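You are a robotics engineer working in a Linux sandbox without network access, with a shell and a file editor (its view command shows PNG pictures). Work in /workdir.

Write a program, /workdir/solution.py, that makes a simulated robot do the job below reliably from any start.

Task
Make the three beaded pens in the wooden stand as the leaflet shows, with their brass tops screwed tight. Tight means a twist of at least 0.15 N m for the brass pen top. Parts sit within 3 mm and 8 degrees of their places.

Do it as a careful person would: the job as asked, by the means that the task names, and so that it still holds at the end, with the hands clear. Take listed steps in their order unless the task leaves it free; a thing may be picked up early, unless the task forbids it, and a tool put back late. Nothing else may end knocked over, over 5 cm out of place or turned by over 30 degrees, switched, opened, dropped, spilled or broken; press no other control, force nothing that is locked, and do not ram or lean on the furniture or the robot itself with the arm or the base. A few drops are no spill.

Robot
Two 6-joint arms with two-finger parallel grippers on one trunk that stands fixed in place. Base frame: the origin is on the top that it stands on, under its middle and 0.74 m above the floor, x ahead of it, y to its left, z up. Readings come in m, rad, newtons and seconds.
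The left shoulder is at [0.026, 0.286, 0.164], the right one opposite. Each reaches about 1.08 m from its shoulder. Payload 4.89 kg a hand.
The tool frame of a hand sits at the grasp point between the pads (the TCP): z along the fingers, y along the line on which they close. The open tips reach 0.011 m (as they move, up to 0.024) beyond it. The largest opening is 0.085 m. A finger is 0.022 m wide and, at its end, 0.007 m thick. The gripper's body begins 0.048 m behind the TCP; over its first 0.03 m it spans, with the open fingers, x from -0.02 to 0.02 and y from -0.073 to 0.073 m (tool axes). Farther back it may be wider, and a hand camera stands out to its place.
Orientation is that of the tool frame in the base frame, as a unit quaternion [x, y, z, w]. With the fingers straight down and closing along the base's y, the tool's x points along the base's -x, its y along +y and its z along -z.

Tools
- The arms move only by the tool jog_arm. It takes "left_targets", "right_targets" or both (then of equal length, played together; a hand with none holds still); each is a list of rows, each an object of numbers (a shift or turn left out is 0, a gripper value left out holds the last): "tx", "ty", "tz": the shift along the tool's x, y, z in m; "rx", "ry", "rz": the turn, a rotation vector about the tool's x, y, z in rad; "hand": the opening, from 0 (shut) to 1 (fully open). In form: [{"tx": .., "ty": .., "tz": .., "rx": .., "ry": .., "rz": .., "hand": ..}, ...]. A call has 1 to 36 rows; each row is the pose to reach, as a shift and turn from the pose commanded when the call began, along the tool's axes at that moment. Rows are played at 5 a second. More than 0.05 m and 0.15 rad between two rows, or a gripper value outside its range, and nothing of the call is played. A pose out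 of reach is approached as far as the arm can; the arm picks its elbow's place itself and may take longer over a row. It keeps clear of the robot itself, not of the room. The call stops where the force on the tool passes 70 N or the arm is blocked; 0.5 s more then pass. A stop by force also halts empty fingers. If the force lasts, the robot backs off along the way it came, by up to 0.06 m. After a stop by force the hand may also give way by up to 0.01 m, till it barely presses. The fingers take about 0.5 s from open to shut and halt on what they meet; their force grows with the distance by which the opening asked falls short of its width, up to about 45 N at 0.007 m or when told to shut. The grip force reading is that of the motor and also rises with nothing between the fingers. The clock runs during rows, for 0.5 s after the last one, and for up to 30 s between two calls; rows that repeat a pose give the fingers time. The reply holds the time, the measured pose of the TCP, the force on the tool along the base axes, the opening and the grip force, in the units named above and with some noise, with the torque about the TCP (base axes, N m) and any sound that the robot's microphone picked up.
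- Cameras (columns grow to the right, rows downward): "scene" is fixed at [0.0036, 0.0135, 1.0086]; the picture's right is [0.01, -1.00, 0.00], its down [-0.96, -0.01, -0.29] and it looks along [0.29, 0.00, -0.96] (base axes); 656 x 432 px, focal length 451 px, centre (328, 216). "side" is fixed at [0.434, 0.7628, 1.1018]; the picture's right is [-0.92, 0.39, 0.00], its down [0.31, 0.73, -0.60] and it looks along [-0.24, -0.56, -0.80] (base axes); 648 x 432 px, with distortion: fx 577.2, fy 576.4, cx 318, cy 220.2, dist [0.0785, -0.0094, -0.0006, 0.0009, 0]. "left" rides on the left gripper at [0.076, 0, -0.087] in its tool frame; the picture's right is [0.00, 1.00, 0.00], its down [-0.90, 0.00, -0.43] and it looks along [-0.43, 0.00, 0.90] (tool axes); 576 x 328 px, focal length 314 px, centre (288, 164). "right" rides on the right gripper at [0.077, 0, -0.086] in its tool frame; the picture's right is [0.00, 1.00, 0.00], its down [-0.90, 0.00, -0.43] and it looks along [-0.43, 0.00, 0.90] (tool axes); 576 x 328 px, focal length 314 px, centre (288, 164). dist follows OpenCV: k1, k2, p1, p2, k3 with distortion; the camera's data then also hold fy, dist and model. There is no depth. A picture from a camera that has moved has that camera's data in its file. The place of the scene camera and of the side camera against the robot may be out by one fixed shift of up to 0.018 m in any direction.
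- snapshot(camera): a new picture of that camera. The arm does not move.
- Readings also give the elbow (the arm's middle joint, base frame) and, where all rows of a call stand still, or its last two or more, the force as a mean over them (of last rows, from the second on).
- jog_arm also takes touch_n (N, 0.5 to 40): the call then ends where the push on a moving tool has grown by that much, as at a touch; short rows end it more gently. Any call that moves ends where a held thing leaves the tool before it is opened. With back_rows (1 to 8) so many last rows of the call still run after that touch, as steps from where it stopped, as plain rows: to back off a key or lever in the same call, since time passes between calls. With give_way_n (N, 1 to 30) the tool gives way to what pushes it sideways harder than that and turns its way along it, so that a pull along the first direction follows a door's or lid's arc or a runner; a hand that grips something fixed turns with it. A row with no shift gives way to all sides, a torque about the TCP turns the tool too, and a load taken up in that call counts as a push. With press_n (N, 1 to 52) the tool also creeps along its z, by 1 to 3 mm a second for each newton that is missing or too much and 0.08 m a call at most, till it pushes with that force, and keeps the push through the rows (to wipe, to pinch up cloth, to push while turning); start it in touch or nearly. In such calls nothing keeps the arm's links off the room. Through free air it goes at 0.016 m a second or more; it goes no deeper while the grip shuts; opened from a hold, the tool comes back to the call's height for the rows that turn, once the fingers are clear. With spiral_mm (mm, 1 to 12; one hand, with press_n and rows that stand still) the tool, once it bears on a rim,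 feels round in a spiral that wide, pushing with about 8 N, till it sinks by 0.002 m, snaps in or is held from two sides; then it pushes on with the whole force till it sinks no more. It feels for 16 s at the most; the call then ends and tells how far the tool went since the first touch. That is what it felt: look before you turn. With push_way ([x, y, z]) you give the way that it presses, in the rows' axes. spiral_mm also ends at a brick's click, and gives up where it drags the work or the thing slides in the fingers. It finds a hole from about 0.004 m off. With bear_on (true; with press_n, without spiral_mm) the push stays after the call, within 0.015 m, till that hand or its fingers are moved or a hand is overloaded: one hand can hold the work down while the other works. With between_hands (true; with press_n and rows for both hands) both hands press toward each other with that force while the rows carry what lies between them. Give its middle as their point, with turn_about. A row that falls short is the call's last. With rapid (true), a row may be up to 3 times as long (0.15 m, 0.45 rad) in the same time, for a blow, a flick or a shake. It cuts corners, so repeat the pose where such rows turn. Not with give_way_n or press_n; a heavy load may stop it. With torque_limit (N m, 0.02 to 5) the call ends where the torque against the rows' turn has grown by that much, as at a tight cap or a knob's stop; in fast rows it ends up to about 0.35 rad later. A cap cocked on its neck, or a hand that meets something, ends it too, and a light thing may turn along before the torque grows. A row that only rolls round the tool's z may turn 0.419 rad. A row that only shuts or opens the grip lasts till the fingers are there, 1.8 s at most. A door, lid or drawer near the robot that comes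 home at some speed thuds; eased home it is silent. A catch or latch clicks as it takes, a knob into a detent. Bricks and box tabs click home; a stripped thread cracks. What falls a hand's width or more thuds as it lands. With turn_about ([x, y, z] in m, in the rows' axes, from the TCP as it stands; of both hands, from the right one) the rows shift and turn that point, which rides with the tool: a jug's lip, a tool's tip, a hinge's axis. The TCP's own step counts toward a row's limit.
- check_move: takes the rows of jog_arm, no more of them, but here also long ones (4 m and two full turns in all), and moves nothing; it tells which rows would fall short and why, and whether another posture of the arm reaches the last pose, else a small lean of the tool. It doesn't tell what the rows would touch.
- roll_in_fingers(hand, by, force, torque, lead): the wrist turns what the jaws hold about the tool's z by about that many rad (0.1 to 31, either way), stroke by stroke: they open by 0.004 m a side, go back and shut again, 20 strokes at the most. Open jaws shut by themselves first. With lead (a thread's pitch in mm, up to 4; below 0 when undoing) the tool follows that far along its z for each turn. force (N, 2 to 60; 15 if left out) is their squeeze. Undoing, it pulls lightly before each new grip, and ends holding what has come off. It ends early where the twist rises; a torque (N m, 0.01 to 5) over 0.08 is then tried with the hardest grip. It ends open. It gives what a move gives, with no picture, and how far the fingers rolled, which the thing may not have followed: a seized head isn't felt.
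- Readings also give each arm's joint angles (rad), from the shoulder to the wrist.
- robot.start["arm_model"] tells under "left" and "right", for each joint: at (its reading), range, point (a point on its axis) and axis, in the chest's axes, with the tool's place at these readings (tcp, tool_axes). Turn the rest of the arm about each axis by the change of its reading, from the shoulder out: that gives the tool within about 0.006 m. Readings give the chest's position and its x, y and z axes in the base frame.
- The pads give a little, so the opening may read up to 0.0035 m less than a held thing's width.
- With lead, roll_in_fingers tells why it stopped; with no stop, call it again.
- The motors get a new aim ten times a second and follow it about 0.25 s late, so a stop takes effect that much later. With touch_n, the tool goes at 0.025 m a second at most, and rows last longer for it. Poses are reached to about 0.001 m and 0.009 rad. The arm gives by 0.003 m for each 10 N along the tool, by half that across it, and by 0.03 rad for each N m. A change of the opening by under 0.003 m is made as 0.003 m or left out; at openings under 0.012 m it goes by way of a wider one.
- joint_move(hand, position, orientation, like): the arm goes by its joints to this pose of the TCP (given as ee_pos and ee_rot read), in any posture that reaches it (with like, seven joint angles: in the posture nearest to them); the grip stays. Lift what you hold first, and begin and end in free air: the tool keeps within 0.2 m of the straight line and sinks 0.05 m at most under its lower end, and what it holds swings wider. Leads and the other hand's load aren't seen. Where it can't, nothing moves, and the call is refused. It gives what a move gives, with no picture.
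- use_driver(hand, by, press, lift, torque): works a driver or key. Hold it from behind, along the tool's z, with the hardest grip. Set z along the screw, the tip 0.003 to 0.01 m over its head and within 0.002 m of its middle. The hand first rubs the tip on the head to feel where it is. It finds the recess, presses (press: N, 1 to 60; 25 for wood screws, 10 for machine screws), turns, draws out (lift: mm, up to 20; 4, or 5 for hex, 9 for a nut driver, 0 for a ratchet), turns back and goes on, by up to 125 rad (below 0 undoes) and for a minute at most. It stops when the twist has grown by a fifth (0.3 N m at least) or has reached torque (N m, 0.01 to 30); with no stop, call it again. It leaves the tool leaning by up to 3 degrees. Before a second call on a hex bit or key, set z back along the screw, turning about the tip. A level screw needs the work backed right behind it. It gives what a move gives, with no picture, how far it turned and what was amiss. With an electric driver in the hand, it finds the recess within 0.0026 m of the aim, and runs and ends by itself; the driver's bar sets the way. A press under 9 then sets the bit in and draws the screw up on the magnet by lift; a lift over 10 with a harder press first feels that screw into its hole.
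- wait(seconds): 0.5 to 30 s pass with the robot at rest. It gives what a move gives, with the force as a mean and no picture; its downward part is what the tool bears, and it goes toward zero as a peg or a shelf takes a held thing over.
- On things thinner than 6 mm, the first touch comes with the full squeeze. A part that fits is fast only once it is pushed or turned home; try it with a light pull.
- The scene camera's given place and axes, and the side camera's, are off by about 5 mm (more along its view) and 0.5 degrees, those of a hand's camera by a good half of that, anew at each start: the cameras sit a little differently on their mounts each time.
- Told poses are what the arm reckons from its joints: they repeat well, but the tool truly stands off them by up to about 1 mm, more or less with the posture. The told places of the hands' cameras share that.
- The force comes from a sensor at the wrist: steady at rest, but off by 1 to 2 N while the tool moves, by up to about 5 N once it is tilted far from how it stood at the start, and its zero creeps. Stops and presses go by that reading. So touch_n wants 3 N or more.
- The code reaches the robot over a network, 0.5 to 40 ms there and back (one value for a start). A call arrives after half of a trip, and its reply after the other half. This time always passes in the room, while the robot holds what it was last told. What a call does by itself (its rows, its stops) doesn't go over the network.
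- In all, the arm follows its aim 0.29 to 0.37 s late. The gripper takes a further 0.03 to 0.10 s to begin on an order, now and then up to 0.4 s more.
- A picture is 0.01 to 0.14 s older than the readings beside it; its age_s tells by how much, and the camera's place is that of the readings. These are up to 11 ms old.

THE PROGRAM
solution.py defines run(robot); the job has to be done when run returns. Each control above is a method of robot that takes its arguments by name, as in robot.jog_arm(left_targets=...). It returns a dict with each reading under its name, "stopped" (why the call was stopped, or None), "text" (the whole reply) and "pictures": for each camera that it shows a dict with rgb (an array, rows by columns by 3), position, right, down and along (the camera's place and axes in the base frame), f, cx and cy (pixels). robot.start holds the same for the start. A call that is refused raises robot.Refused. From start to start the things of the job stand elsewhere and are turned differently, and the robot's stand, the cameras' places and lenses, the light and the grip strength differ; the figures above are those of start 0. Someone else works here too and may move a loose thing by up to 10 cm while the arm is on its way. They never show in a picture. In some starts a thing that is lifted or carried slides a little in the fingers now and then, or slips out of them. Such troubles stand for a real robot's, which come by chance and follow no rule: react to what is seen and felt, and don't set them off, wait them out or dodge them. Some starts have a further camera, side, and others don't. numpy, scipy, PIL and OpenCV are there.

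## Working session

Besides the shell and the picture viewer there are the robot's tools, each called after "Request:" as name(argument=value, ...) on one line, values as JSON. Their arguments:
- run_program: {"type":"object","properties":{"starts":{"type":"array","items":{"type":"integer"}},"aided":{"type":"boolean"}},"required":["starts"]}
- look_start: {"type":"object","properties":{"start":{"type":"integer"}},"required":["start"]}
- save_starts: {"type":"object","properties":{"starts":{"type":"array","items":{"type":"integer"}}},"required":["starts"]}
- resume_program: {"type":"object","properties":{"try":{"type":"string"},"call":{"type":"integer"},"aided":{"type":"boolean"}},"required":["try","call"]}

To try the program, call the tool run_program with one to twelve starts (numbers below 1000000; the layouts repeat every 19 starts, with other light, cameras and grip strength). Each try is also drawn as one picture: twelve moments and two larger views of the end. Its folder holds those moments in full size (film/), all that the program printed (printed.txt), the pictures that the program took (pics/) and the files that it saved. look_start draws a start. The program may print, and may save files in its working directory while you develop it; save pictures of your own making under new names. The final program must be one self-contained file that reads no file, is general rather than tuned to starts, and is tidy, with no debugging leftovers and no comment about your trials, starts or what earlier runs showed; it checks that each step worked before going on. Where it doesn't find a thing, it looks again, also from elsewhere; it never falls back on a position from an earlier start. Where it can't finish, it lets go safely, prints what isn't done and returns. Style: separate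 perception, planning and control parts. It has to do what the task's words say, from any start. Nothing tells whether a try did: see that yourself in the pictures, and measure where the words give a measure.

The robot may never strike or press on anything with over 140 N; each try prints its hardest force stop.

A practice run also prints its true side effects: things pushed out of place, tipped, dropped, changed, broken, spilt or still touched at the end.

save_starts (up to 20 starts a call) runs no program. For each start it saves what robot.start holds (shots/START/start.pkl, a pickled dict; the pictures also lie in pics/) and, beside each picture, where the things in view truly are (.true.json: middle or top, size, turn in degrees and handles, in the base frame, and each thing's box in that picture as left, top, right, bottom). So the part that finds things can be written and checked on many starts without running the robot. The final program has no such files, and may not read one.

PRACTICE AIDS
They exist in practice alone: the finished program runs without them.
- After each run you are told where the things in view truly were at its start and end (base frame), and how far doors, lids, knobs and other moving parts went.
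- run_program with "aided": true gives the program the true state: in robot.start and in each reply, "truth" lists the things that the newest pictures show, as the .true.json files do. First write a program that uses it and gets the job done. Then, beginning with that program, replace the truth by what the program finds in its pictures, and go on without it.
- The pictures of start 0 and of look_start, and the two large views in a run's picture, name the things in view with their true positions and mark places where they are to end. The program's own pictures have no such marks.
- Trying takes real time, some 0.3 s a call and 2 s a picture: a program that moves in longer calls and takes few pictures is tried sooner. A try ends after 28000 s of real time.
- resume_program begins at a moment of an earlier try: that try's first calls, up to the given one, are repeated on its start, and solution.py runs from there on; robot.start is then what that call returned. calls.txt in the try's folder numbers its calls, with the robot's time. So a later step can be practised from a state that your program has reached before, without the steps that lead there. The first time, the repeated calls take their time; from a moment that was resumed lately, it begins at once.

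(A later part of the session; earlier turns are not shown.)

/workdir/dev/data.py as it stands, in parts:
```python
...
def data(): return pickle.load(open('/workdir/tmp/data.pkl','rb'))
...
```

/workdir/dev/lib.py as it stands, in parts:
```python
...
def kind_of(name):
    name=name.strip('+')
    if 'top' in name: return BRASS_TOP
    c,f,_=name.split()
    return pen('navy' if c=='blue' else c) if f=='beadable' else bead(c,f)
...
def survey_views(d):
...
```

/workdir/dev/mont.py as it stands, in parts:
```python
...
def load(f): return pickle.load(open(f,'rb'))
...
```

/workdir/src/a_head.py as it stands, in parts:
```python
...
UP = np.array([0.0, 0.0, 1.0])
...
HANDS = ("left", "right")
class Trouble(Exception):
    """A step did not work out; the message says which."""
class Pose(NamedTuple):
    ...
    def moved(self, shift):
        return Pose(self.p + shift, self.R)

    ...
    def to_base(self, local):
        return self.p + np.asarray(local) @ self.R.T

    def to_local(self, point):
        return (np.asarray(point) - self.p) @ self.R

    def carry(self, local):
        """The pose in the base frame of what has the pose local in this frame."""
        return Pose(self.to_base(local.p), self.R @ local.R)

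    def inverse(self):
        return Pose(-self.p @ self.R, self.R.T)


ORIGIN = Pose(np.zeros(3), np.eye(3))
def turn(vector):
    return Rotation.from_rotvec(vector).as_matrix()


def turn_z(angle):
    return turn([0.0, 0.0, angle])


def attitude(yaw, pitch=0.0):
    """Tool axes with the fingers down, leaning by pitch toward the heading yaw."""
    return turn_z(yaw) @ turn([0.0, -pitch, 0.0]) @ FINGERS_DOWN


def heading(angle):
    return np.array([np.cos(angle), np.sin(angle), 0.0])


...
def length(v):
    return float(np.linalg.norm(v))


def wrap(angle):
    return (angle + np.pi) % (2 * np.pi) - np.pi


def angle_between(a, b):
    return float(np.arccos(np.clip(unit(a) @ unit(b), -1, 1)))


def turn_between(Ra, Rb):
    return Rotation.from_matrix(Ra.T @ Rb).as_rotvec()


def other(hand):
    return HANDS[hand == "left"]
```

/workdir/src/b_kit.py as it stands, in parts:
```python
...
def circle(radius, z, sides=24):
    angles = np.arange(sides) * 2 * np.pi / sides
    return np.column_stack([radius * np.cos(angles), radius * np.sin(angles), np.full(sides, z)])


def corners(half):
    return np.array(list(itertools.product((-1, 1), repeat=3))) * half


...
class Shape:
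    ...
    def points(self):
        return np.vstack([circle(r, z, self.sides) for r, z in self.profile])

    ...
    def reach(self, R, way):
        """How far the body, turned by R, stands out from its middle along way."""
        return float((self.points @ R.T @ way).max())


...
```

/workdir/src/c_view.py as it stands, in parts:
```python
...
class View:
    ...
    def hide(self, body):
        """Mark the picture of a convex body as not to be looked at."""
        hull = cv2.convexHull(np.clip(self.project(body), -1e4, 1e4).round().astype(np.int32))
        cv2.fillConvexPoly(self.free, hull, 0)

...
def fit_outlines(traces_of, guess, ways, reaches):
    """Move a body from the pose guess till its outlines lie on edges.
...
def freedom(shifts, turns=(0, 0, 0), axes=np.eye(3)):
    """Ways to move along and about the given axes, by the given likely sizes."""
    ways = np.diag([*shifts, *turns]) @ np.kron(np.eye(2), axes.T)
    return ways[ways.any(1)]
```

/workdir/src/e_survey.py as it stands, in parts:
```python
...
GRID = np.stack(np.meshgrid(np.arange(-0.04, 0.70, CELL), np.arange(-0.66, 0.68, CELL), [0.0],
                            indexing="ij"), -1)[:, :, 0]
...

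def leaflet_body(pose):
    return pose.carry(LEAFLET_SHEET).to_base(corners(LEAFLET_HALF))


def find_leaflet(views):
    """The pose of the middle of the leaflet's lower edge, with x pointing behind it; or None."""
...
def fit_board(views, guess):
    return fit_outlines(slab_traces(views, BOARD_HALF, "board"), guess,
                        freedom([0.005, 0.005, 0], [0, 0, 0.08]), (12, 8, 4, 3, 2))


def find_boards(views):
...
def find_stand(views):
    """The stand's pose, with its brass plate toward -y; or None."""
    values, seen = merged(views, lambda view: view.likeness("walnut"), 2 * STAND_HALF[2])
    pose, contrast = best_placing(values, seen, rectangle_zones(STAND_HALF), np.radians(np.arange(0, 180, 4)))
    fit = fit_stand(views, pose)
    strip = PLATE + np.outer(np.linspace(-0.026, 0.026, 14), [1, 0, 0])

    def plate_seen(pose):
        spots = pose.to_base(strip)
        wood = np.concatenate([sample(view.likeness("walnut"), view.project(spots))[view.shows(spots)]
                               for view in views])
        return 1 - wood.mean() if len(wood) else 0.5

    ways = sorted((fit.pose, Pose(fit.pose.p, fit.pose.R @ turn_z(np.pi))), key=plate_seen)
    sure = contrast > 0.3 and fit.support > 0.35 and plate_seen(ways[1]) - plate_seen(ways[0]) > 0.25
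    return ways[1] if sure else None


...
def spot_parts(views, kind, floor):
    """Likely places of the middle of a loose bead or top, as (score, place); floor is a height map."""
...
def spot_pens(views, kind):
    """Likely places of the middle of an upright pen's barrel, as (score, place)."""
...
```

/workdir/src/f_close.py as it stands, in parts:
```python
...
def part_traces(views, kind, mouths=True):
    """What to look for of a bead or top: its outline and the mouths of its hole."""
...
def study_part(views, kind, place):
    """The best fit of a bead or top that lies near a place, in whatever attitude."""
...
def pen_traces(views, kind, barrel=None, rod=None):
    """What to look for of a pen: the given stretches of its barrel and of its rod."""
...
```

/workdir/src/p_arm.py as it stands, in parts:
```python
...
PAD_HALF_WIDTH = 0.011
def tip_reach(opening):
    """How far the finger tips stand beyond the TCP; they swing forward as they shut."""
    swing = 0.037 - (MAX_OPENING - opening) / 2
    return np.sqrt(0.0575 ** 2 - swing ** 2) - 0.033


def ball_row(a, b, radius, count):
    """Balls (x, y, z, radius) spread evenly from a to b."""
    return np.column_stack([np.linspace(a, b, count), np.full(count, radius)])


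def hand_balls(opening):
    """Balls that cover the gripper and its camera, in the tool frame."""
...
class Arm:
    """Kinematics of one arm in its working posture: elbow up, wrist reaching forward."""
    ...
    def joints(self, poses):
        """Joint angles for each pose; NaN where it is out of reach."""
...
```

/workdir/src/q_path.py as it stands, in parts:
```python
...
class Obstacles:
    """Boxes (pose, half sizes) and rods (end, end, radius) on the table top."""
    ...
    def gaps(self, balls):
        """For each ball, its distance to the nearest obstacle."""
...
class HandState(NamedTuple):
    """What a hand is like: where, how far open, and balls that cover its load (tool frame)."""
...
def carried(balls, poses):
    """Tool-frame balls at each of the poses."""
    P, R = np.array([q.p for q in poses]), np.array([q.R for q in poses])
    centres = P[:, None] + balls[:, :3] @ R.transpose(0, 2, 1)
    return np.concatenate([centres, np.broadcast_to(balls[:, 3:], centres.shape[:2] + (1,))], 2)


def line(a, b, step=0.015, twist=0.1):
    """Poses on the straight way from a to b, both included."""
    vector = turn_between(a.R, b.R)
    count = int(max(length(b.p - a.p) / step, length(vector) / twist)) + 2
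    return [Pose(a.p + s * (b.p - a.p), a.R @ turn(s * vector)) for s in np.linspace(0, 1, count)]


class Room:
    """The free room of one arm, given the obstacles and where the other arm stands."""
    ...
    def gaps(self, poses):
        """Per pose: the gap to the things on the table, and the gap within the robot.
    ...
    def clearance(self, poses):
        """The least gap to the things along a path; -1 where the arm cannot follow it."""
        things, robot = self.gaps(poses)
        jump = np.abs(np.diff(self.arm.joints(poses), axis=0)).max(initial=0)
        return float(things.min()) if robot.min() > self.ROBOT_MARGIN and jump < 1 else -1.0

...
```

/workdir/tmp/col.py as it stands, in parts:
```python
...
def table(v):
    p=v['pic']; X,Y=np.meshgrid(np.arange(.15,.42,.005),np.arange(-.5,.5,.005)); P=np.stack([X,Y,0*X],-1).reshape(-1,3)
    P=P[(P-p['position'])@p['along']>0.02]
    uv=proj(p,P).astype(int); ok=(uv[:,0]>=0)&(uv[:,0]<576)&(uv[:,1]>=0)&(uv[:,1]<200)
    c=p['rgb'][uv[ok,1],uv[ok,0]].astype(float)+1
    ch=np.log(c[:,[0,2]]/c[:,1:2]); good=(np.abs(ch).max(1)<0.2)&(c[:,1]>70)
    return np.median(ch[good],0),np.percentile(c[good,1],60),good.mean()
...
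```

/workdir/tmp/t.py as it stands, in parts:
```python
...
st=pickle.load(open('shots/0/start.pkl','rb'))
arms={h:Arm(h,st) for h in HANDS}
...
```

View /workdir/tmp/a.png

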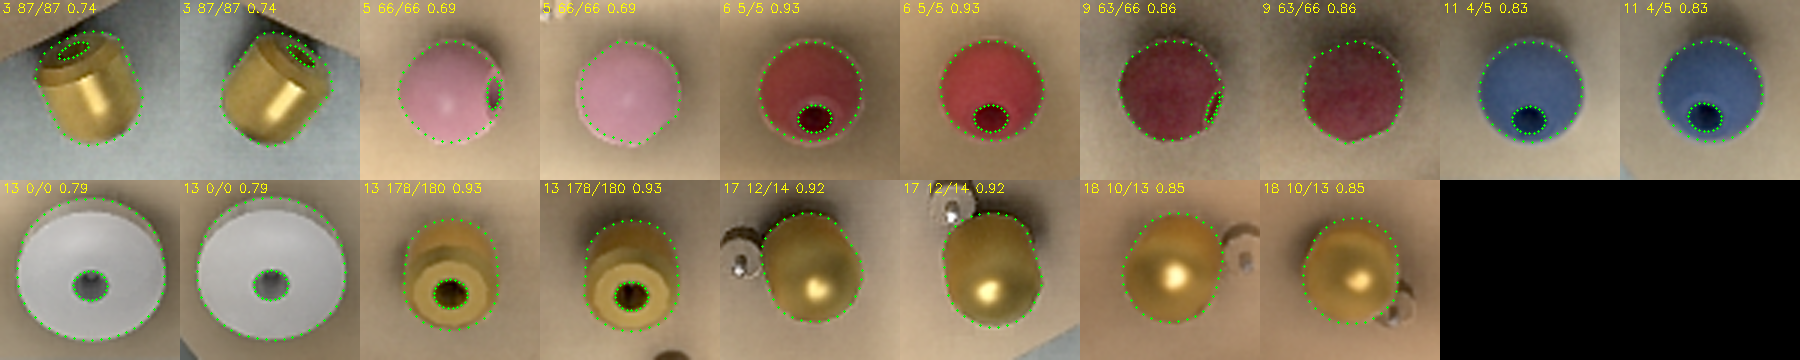

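```bash
cd /workdir
cat >> src/f_close.py <<'E'
def study_held(view, kind, guess, depth_doubt):
    """The fit of a bead or top between the fingers; depth_doubt is how far it may have slid along them."""
    roll = 0.1 if kind.shape is ROUND or kind.shape is DISC else 0.02
    ways = freedom([0.003, 0.0005, depth_doubt], [roll, 0.12, 0.03], view.hand.R)
    return fit_outlines(part_traces([view], kind), guess, ways, (10, 5, 3, 2, 2))


def study_stacked(views, kind, place, depth_doubt=0.0005):
    """The fit of a bead or top that sits on a rod near a place."""
    ways = freedom([0.003, 0.003, depth_doubt], [0, 0, 0.3 * (kind.shape.sides == 6)])
    spins = (0, 0.35, 0.7) if kind.shape.sides == 6 else (0,)
    traces = part_traces(views, kind, mouths=False)
    return max((fit_outlines(traces, Pose(place, turn_z(spin)), ways, (10, 5, 3, 2)) for spin in spins),
               key=lambda fit: fit.merit)


def stack_height(beads):
    """The top of some beads on a pen, above the middle of its barrel."""
    return PEN_SHOULDER + sum(2 * kind.shape.half for kind in beads)


def study_rod(views, socket, stack):
    """The pose of a pen with its beads in the stand, where it may lean; None if it is not seen there."""
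    kind, *beads = stack
    upright = Pose(np.array([*socket[:2], SEATED_PEN_HEIGHT]), np.eye(3))
    lean = 0.02 * np.array([[0, -0.02, 0, 1, 0, 0], [0.02, 0, 0, 0, 1, 0]])
    barrel = (-0.004, 0.016 if beads else PEN_SHOULDER - 0.007)
    fit = fit_outlines(pen_traces(views, kind, barrel), upright,
                       np.vstack([lean, freedom([0.0006, 0.0006, 0])]), (6, 3, 2))
    if beads:
        middle = stack_height(beads) - beads[-1].shape.half
        fit = study_stacked(views, beads[-1], fit.pose.to_base(middle * UP))
        lean_to = leaning(fit.pose.p - upright.p + 0.02 * UP)
        fit = fit._replace(pose=Pose(fit.pose.p - lean_to @ (middle * UP), lean_to))
    if fit.support < 0.3:
        return None
    rod = (min(stack_height(beads) + 0.006, PEN_END - 0.005), PEN_END - 0.0005)
    doubt, reaches = (0.0004, (2, 2)) if beads else (0.001, (4, 2, 2))
    return fit_outlines(pen_traces(views, kind, rod=rod), fit.pose, freedom([doubt, doubt, 0]), reaches).pose


E
python3 - <<'E'
s=open('src/a_head.py').read()
s=s.replace('''def heading(angle):''','''def leaning(axis, start=UP):
    """The least turn that takes start to axis."""
    normal = np.cross(start, axis)
    return turn(normal / max(length(normal), 1e-12) * angle_between(start, axis))


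def bearing(v):
    return float(np.arctan2(v[1], v[0]))


def heading(angle):''')
open('src/a_head.py','w').write(s)
E
cat > src/g_scene.py <<'E'
# =============================================================================
# Perception: what is known of the table
# =============================================================================

@dataclass(eq=False)
class Thing:
    kind: Kind
    pose: Pose

    @property
    def tilt(self):
        return angle_between(self.pose.R[:, 2], UP)

    @property
    def upright(self):
        return self.tilt < 0.42


@dataclass(eq=False)
class Board:
    pose: Pose
    pegs: np.ndarray
    holders: np.ndarray


class Scene:
    """Where things were last seen. stacks lists, for each socket, its pen and what is on that."""

    def __init__(self):
        self.leaflet = self.stand = None
        self.boards, self.loose = [], []
        self.leads = {}
        self.stacks = [[] for _ in RECIPE]

    def socket(self, index):
        return self.stand.to_base(SOCKETS[index])

    def wanted(self):
        """The kinds of the parts that are not in the stand yet, one entry a part."""
        return [kind for (first, beads), stack in zip(RECIPE, self.stacks)
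                for kind in (first, *beads, BRASS_TOP)[len(stack):]]

    def floor(self, points):
        """The height of the table or board under points."""
        height = np.zeros(np.shape(points)[:-1])
        for board in self.boards:
            over = (np.abs(board.pose.to_local(points)[..., :2]) < BOARD_HALF[:2] + 0.001).all(-1)
            height = np.where(over, 2 * BOARD_HALF[2], height)
        return height

    def mask(self, view):
        """Hide from a view what could be taken for a loose part."""
        view.hide(leaflet_body(self.leaflet))
        if self.stand is None:
            return
        view.hide(self.stand.to_base(corners(STAND_HALF + 0.001) + STAND_HALF[2] * UP))
        for index, stack in enumerate(self.stacks):
            if stack:
                view.hide(self.socket(index) + np.vstack([circle(0.008, 0, 8), circle(0.016, 0.12, 8)]))

    def spot(self, views, kind):
        """Likely places of a loose part of a kind in masked views, as (score, place)."""
        return spot_pens(views, kind) if kind.shape is BARREL else spot_parts(views, kind, self.floor(GRID))

    def take_in(self, views):
        """Renew everything from views over the whole table."""
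        self.leaflet = self.leaflet or find_leaflet(views)
        if self.leaflet is None:
            raise Trouble("the leaflet was not found")
        for view in views:
            view.hide(leaflet_body(self.leaflet))
        self.stand = find_stand(views) or self.stand
        if self.stand is None:
            raise Trouble("the stand was not found")
        for view in views:
            self.mask(view)
        self._take_in_boards(views)
        wanted = self.wanted()
        self.leads = {kind: self.spot(views, kind) for kind in set(wanted)}
        self.loose = [Thing(kind, Pose(place, np.eye(3))) for kind, leads in self.leads.items()
                      for _, place in leads[:wanted.count(kind)]]

    def _take_in_boards(self, views):
        found = find_boards(views)
        if self.boards:
            for pose in found:
                board = min(self.boards, key=lambda board: length(board.pose.p - pose.p))
                board.pose = min(either_way(pose), key=lambda way: length(turn_between(way.R, board.pose.R)))
            return
        if len(found) < 2:
            raise Trouble("the boards were not found")
        pens = [lead for kind, _ in RECIPE for lead in spot_pens(views, kind)]

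        def pens_on(pose):
            holders = pose.to_base(PEN_HOLDERS)
            return sum(score for score, place in pens if np.linalg.norm((holders - place)[:, :2], axis=1).min() < 0.008)

        pen_board = max((way for pose in found for way in either_way(pose)), key=pens_on)
        bead_board = max(found, key=lambda pose: length(pose.p - pen_board.p))
        self.boards = [Board(pen_board, TOP_PEGS, PEN_HOLDERS), Board(bead_board, BEAD_PEGS, np.empty((0, 3)))]

    def refine_around(self, views, thing):
        """Renew the boards and parts next to a thing from close views of it."""
        for board in self.boards:
            if length(board.pose.p - thing.pose.p) < 0.17:
                fit = fit_board(views, board.pose)
                if fit.support > 0.5 and fit.hits > 40:
                    board.pose = fit.pose
        for near in self.loose:
            if near is not thing and near.kind.shape is not BARREL and length(near.pose.p - thing.pose.p) < 0.05:
                fit = study_part(views, near.kind, near.pose.p)
                if fit.support > 0.6 and fit.hits > 25:
                    near.pose = fit.pose

    def settle(self, thing):
        """Set a part that stands straight on the surface that must bear it."""
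        if thing.kind.shape is BARREL or thing.tilt > 0.06:
            return
        foot = thing.pose.p[2] - thing.kind.shape.half
        ground = min((0.0, 2 * BOARD_HALF[2], COLLAR_HEIGHT), key=lambda z: abs(z - foot))
        if abs(ground - foot) < 0.002:
            thing.pose = Pose(thing.pose.p + (ground - foot) * UP, turn_z(bearing(thing.pose.R[:, 0])))


E
python3 - <<'E'
s=open('src/e_survey.py').read()
s=s.replace('''def leaflet_body(pose):''','''def either_way(pose):
    return pose, Pose(pose.p, pose.R @ turn_z(np.pi))


def leaflet_body(pose):''').replace("sorted((fit.pose, Pose(fit.pose.p, fit.pose.R @ turn_z(np.pi))), key=plate_seen)","sorted(either_way(fit.pose), key=plate_seen)")
open('src/e_survey.py','w').write(s)
E
cat > src/q_plan.py <<'E'
# =============================================================================
# Planning: grasps, looks and placings
# =============================================================================

YAWS = np.arange(24) * np.pi / 12
PEN_GRIP = 0.049
PEN_CLEAR = 0.21


def obstacles_of(scene, skip=(), ground=True):
    """What is in the way. skip lists things, and numbers of stacks, that the hand is to touch."""
    if scene.leaflet is None:
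        return Obstacles(boxes=[(Pose(np.array([0.6, 0, 0]), np.eye(3)), np.array([0.45, 1.0, 0.275]))])
    found = Obstacles(boxes=[
        (scene.leaflet.carry(LEAFLET_SHEET).moved([0.012, 0, 0]), LEAFLET_HALF + [0.016, 0.008, 0.006]),
        (scene.leaflet.moved([WALL_BEHIND_LEAFLET + 0.5, 0, 0]), np.array([0.5, 2.0, 2.0]))])
    if ground:
        found.boxes.append((ORIGIN.moved(-0.5 * UP), np.array([2.0, 2.0, 0.5])))
    if scene.stand is not None:
        found.boxes.append((scene.stand, STAND_HALF + [0.001, 0.001, 0.022]))
    for board in scene.boards:
        if ground or not any(isinstance(thing, Thing) and scene.floor(thing.pose.p) > 0 for thing in skip):
            found.boxes.append((board.pose, BOARD_HALF + [0.0005, 0.0005, 0.004]))
        for peg in board.pose.to_base(board.pegs):
            found.rods += [(peg, peg + (COLLAR_HEIGHT - 0.003) * UP, 0.0045), (peg, peg + PIN_HEIGHT * UP, 0.0015)]
        for holder in board.pose.to_base(board.holders):
            found.rods.append((holder, holder + (HOLDER_HEIGHT - 0.005) * UP, 0.0115))
    for thing in scene.loose:
        if thing not in skip:
            ends = (PEN_POINT, PEN_END) if thing.kind.shape is BARREL else (0, 0)
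            found.rods.append((*thing.pose.to_base(np.outer(ends, UP)), thing.kind.shape.radius + 0.0015))
    for index, stack in enumerate(scene.stacks):
        if stack and index not in skip:
            foot = scene.socket(index) * [1, 1, 0] + SEATED_PEN_HEIGHT * UP
            found.rods += [(foot, foot + (PEN_END + 0.007 * (BRASS_TOP in stack)) * UP, 0.009)]
            if len(stack) > 1:
                found.rods += [(foot + (PEN_SHOULDER + 0.01) * UP, foot + stack_height(stack[1:4]) * UP, 0.015)]
    return found


def load_balls(held):
    """Balls that cover a held thing, whose pose is given in the tool frame."""
    if held is None:
        return np.empty((0, 4))
    if held.kind.shape is BARREL:
        return ball_row(*held.pose.to_base(np.outer((PEN_POINT + 0.004, PEN_END), UP)), 0.006, 16)
    return np.array([[*held.pose.p, held.kind.shape.radius + 0.002]])


def parks(side):
    """Places for an idle hand, from the usual one to those farther out of the way."""
    return [Pose(np.array([x, y * side, z]), attitude(yaw * side))
            for x, y, z, yaw in ((0.34, 0.42, 0.36, 0.0), (0.20, 0.56, 0.40, 1.0), (0.46, 0.34, 0.42, 0.0))]


def survey_poses(side, round_):
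    """Poses from which a hand's camera covers its half of the table; each round looks from elsewhere."""
    stations = (
        ((0.31, 0.38, 0.32, 1.57), (0.31, 0.20, 0.32, 1.57), (0.31, 0.02, 0.32, 1.57)),
        ((0.34, 0.45, 0.33, 0.0), (0.34, 0.27, 0.33, 0.0), (0.34, 0.08, 0.33, 0.0),
         (0.26, 0.10, 0.33, -2.6), (0.30, 0.42, 0.33, -1.57)),
        ((0.44, 0.50, 0.36, 1.0), (0.40, 0.34, 0.33, -2.2), (0.36, 0.16, 0.33, -1.0),
         (0.22, 0.14, 0.30, 0.8), (0.33, 0.48, 0.30, 2.4)))
    return [Pose(np.array([x, y * side, z]), attitude(yaw * side))
            for x, y, z, yaw in stations[round_ % len(stations)]]


class Grasp(NamedTuple):
    """A tool pose that takes a thing, the opening to come with, and the way back from it to start from."""
    pose: Pose
    opening: float
    back: np.ndarray
    cost: float


def tool_at(centre, R, offset, beyond, width):
    """The tool pose with a part's centre between the pads: off their middle, and before their tips."""
    return Pose(centre - R @ [offset, 0, tip_reach(width) - beyond], R)


def upright_grasps(thing):
    shape, axis = thing.kind.shape, thing.pose.R[:, 2]
    lean = leaning(axis)
    if shape is BARREL:
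        for yaw in YAWS:
            yield Grasp(Pose(thing.pose.to_base(PEN_GRIP * UP), lean @ attitude(yaw)), 0.026, 0.085 * axis, 0.0)
        return
    yaws = bearing(thing.pose.R[:, 0]) + YAWS[::4] if shape.sides == 6 else YAWS
    for yaw, pitch, offset, beyond in itertools.product(
            yaws, (0, 0.3, -0.3), (0, 0.003, -0.003, 0.0055, -0.0055), (0.0065, 0.005, 0.0032)):
        pose = tool_at(thing.pose.p, lean @ attitude(yaw, pitch), offset, beyond, shape.width)
        cost = 6 * abs(pitch) + 200 * abs(offset) + 200 * (0.0065 - beyond)
        yield Grasp(pose, shape.width + 0.008, 0.04 * axis, cost)
        yield Grasp(pose, shape.width + 0.0045, 0.04 * axis, cost + 0.5)


def set_down_pitch(held):
    """The pitch at which a held part is best set down to stand, and what that costs.

    A part that is upside down cannot be righted at once; it is laid on its side.
    """
    shape, options = held.kind.shape, []
    pad = np.array([[x, 0, tip_reach(shape.width)] for x in (-PAD_HALF_WIDTH, PAD_HALF_WIDTH)])
    for pitch in np.radians(np.arange(-45, 46, 5)):
        R = attitude(0, pitch)
        tilt = angle_between(R @ held.pose.R[:, 2], UP)
        if len(shape.open_ends) == 2:
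            tilt = min(tilt, np.pi - tilt)
        lowest = (R @ held.pose.p)[2] - shape.reach(R @ held.pose.R, -UP)
        drop = max(lowest - (pad @ R.T)[:, 2].min() + 0.0005, 0)
        stands, lies = (tilt / 0.2) ** 2, 25 + (max(tilt - 1.75, 0) / 0.15) ** 2
        options.append((min(stands, lies) + (drop / 0.003) ** 2, pitch))
    cost, pitch = min(options)
    return pitch, cost


def righting_grasps(thing):
    """Grasps of a part that does not stand, from which a swing of the wrist sets it up."""
    shape, axis = thing.kind.shape, thing.pose.R[:, 2]
    yaws = bearing(axis) + np.array([0, np.pi]) if np.sin(thing.tilt) > 0.25 else YAWS[::2]
    for yaw, pitch, offset, beyond in itertools.product(
            yaws, np.radians(np.arange(-45, 46, 9)), (0, 0.003, -0.003, 0.006, -0.006), (0.005, 0.0035)):
        pose = tool_at(thing.pose.p, attitude(yaw, pitch), offset, beyond, shape.width)
        _, cost = set_down_pitch(Thing(thing.kind, pose.inverse().carry(thing.pose)))
        yield Grasp(pose, shape.width + 0.008, 0.04 * UP, 0.3 * cost + 60 * abs(offset) + 200 * (0.005 - beyond))


def clear_grasps(scene, thing):
    """The grasps of a thing that leave room for the hand, the best first."""
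    grasps = list(upright_grasps(thing) if thing.upright else righting_grasps(thing))
    everything, beside = (obstacles_of(scene, [thing], ground) for ground in (True, False))
    kept = []
    for opening in {grasp.opening for grasp in grasps}:
        group = [grasp for grasp in grasps if grasp.opening == opening]
        shut = hand_balls(thing.kind.shape.width)
        balls = carried(np.vstack([hand_balls(opening), shut[shut[:, 2] > 0.01]]), [grasp.pose for grasp in group])
        for grasp, hard, soft in zip(group, everything.gaps(balls).min(1), beside.gaps(balls).min(1)):
            if hard > 0.0004:
                crowding = 2 * np.exp(-soft / 0.002) + 0.5 * np.exp(-soft / 0.012)
                kept.append(grasp._replace(cost=grasp.cost + crowding))
    return sorted(kept, key=lambda grasp: grasp.cost)


def look_poses(room, place, near):
    """Tool poses that show a place from close by, the nearest and best first."""
    options = [(10 * rise + 12 * ahead + 0.1 * abs(wrap(yaw - bearing(-near.R[:, 0]))),
                Pose(place + rise * UP + ahead * heading(yaw), attitude(yaw)))
               for rise in (0.052, 0.09, 0.14, 0.2) for ahead in (0.0, 0.04) for yaw in YAWS]
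    things, robot = room.gaps([pose for _, pose in options])
    return [pose for (_, pose), a, b in sorted(zip(options, things, robot), key=lambda option: option[0][0])
            if a > 0.012 and b > Room.ROBOT_MARGIN]


def aligned(held, place, axis, yaw):
    """The tool pose that puts a held thing's middle at a place, with its axis along axis."""
    R = leaning(axis) @ attitude(yaw) @ leaning(-UP, held.pose.R[:, 2])
    return Pose(place - R @ held.pose.p, R)


def placing_yaws(room, held, place, rise, near):
    """The yaws at which a held thing can be brought straight down to a place, the best first."""
    rated = []
    for yaw in YAWS:
        pose = aligned(held, place, UP, yaw)
        gap = room.clearance(line(pose, pose.moved(rise * UP), 0.025))
        if gap > 0.003:
            rated.append((np.exp(-gap / 0.006) + 0.05 * abs(wrap(yaw - bearing(-near.R[:, 0]))), yaw))
    return [yaw for _, yaw in sorted(rated)]


def free_spots(scene, near):
    """Open places on the table within easy reach, the nearest first."""
    spots = np.array(list(itertools.product(np.arange(0.22, 0.46, 0.02), np.arange(-0.42, 0.43, 0.02), [0.008], [0])))
    spots = spots[obstacles_of(scene, ground=False).gaps(spots) > 0.04, :3] * [1, 1, 0]
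    return sorted(spots, key=lambda spot: length(spot - near))


class Teamwork(NamedTuple):
    """One hand's hold on a pen's barrel, and the yaws between which the other can turn its top."""
    holder: str
    hold: Pose
    yaws: tuple


HOLD_HEIGHT, HOLD_OPENING, HOLD_RUN_UP = 0.064, 0.028, 0.05
SCREW_OPENING = TOP.width + 0.009


def screw_pose(centre, axis, yaw):
    return tool_at(centre, leaning(axis) @ attitude(yaw), 0.0, 0.0065, TOP.width)


def turning_range(room, centre, axis):
    """The widest run of yaws, high to low, through which a hand can turn a top."""
    yaws = np.arange(-2 * np.pi, 2 * np.pi, np.pi / 12)
    poses = [screw_pose(centre, axis, yaw) for yaw in yaws[:24]]
    things, robot = room.gaps(poses + [pose.moved(0.04 * UP) for pose in poses])
    free = np.tile(((things > 0.004) & (robot > Room.ROBOT_MARGIN)).reshape(2, -1).all(0), 2)
    roll = np.tile(room.arm.joints(poses)[:, 5], 2)
    best, first = (0.0, 0.0), 0
    for k in range(len(yaws)):
        if not free[k]:
            first = k + 1
        elif k and abs(roll[k] - roll[k - 1]) > 1:
            first = k
        elif k > first and yaws[k] - yaws[first] > best[0] - best[1]:
            best = (yaws[k], yaws[first])
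    return best


def teamworks(arms, scene, index):
    """Ways to hold the pen in a socket and to turn its top, the best first."""
    socket, obstacles = scene.socket(index), obstacles_of(scene, [index])
    barrel, top = (np.array([*socket[:2], z]) for z in (HOLD_HEIGHT, SEATED_PEN_HEIGHT + PEN_END + 0.005))
    rated = []
    for holder, pitch, yaw in itertools.product(HANDS, np.radians([55, 48, 62]), YAWS):
        turner = other(holder)
        hold = tool_at(barrel, attitude(yaw, pitch), 0.0, 0.0105, BARREL.width)
        away = HandState(parks(arms[turner].side)[0], SCREW_OPENING)
        room = Room(arms, holder, HandState(hold, HOLD_OPENING), away, obstacles)
        gap = room.clearance(line(hold, hold.moved(-HOLD_RUN_UP * hold.R[:, 2]), 0.025))
        if gap < 0.002:
            continue
        high, low = turning_range(Room(arms, turner, away, HandState(hold, BARREL.width), obstacles), top, UP)
        if high - low > 1.2:
            cost = 4 / (high - low) + 2 * np.exp(-gap / 0.004) + 2 * abs(pitch - np.radians(55))
            rated.append((cost, Teamwork(holder, hold, (high, low))))
    return [teamwork for _, teamwork in sorted(rated, key=lambda option: option[0])]


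E
cat > tmp/pl.py <<'E'
import sys,time; sys.path.insert(0,'dev')
from lib import *
np.set_printoptions(suppress=True,precision=1,linewidth=170)
D=data()
def true_scene(d):
    import os
    f='tmp/scene%s.pkl'%d['k']
    if not os.path.exists(f):
        sc=Scene(); sc.take_in(survey_views(d))
        pickle.dump((tuple(sc.leaflet),tuple(sc.stand),[(tuple(b.pose),b.pegs,b.holders) for b in sc.boards]),open(f,'wb'))
    l,s,bs=pickle.load(open(f,'rb')); sc=Scene(); sc.leaflet=Pose(*l); sc.stand=Pose(*s); sc.boards=[Board(Pose(*p),a,b) for p,a,b in bs]
    for n,t in d['T'].items():
        if 'stand' in n: continue
        K=kind_of(n); c=np.array(t['centre']); tilt=t['tilt'] if K is BRASS_TOP else min(t['tilt'],180-t['tilt'])
        if K.shape is BARREL: c[2]=.052
        th=Thing(K,Pose(c,turn_z(np.radians(t['yaw']+90))@turn([0,np.radians(tilt),0]))); sc.settle(th); sc.loose.append(th)
    return sc
if __name__=='__main__':
  for k in sorted(D):
    d=D[k]; d['k']=k; sc=true_scene(d); arms={h:Arm(h,d['start']) for h in HANDS}; s='%2d '%k; t0=time.time()
    order=[(i,RECIPE[i][0]) for i in range(3)]+[(i,RECIPE[i][1][l]) for l in range(3) for i in range(3)]+[(i,BRASS_TOP) for i in range(3)]
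    for i,K in order:
        th=[t for t in sc.loose if t.kind==K][0]; G=clear_grasps(sc,th); best=(99,'--')
        for h in HANDS:
          for j,pk in enumerate(parks(arms[other(h)].side)):
            for g in G:
                if g.cost+j*.3>=best[0]: break
                room=Room(arms,h,HandState(g.pose,g.opening),HandState(pk,.03),obstacles_of(sc,[th]))
                if room.clearance(line(g.pose,g.pose.moved(g.back)))>.0003: best=(g.cost+j*.3,h[0]+str(j),g,h,room); break
        s+='%s%s%.1f'%(best[1],'' if th.upright else '*',best[0])
        sc.loose.remove(th)
        if len(best)>2 and th.upright:
            _,_,g,h,room=best; held=Thing(K,g.pose.inverse().carry(th.pose))
            z=.052 if K.shape is BARREL else .052+stack_height(sc.stacks[i][1:])+K.shape.half
            room=Room(arms,h,HandState(g.pose,K.shape.width+.007),HandState(parks(arms[other(h)].side)[0],.03),obstacles_of(sc,[i]))
            n=len(placing_yaws(room,held,sc.socket(i)*[1,1,0]+z*UP,.08,g.pose))
            if n<6: s+='(%d)'%n
        s+=' '; sc.stacks[i].append(K)
    for i in range(3):
        T=teamworks(arms,sc,i); s+='| %d'%len(T)+(' %s %.1f'%(T[0].holder[0],T[0].yaws[0]-T[0].yaws[1]) if T else '')
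    print(s,'t%.0f'%(time.time()-t0),flush=True)
E
timeout 570 python3 tmp/pl.py
```

```text
 0 r00.0 l00.0 l00.0 l00.4 l00.3 l00.6 l00.3 l00.2 r12.9 r23.2 l00.3 l00.3 l00.1 r00.1 l20.7 | 11 l 5.8| 2 l 1.6| 12 r 5.8 t28
 1 l00.0 l00.0 l00.0 l00.4 r20.9 l00.3 l00.3 l00.5 r23.1 l00.4 l00.3 l00.3 l00.0 l00.1 l00.4 | 4 l 5.8| 4 l 5.8| 14 l 5.8 t24
 2 r00.0 l00.0 l00.0 l00.4 l00.5 l02.1 l00.3 l00.0 l00.4 l03.1 l00.3 l00.4 l0*1.6 r00.1 l20.8 | 10 l 5.8| 3 r 6.0| 3 r 5.8 t45
 3 r00.0 l00.0 l00.0 l00.4 l00.5 l00.6 l00.3 l00.1 --99.0 l00.3 l00.3 l00.4 l0*5.2 l00.3 l00.6 | 11 l 5.8| 5 l 5.8| 13 r 5.8 t21
 4 l00.0 l00.0 l00.0 l00.4 r20.9 l02.1 l00.3 r2*4.6 l00.4 l00.4 l00.3 l00.4 l22.7 l00.2 r02.3 | 6 r 5.8| 5 r 5.8| 13 l 5.8 t93
 5 l00.0 l00.0 l00.0 l00.3 l00.4 l02.1 l00.3 r20.6 l00.3 r21.7 l00.3 l0*0.6 r02.4 l20.7 r02.2 | 4 l 5.8| 4 l 5.8| 6 l 6.0 t114
 6 r00.0 l00.0 l00.0 l00.4 l03.4 l00.3 l00.3 r20.6 l00.4 l00.4 l00.3 l00.2 l00.1 r00.3 l00.2 | 14 l 5.8| 7 l 5.8| 13 l 5.8 t44
 7 l00.0 l00.0 l00.0 l00.2 r21.0 l00.3 l00.3 l01.0 --99.0 l00.3 l00.3 l00.4 l00.3 l00.1 l00.4 | 9 r 5.8| 4 r 5.8| 16 l 5.8 t25
 8 r00.0 l00.0 l00.0 l00.2 l02.5 l00.3 l00.3 l00.1 l00.4 l00.5 l00.3 l00.6 l00.0 l00.2 l00.1 | 9 l 5.8| 3 r 5.8| 11 r 5.8 t22
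 9 l00.0 l00.0 l00.0 r0*1.0 l00.7 l00.3 l00.3 r20.7 l00.4 l00.3 l00.3 l00.3 l00.0 l00.2 r00.4 | 14 l 5.8| 4 l 5.8| 11 r 5.8 t37
```

```bash
cd /workdir && ls src && ls /tmp/bash_jobs.$UID | tail -3 && ps aux | grep pl.py | head -3
```

```text
a_head.py
b_kit.py
c_view.py
d_lens.py
e_survey.py
f_close.py
g_scene.py
p_arm.py
q_path.py
q_plan.py
r_rig.py
182fd1778f79
agent     3220  0.0  0.0   4320  2640 ?        S    04:42   0:00 grep pl.py
```

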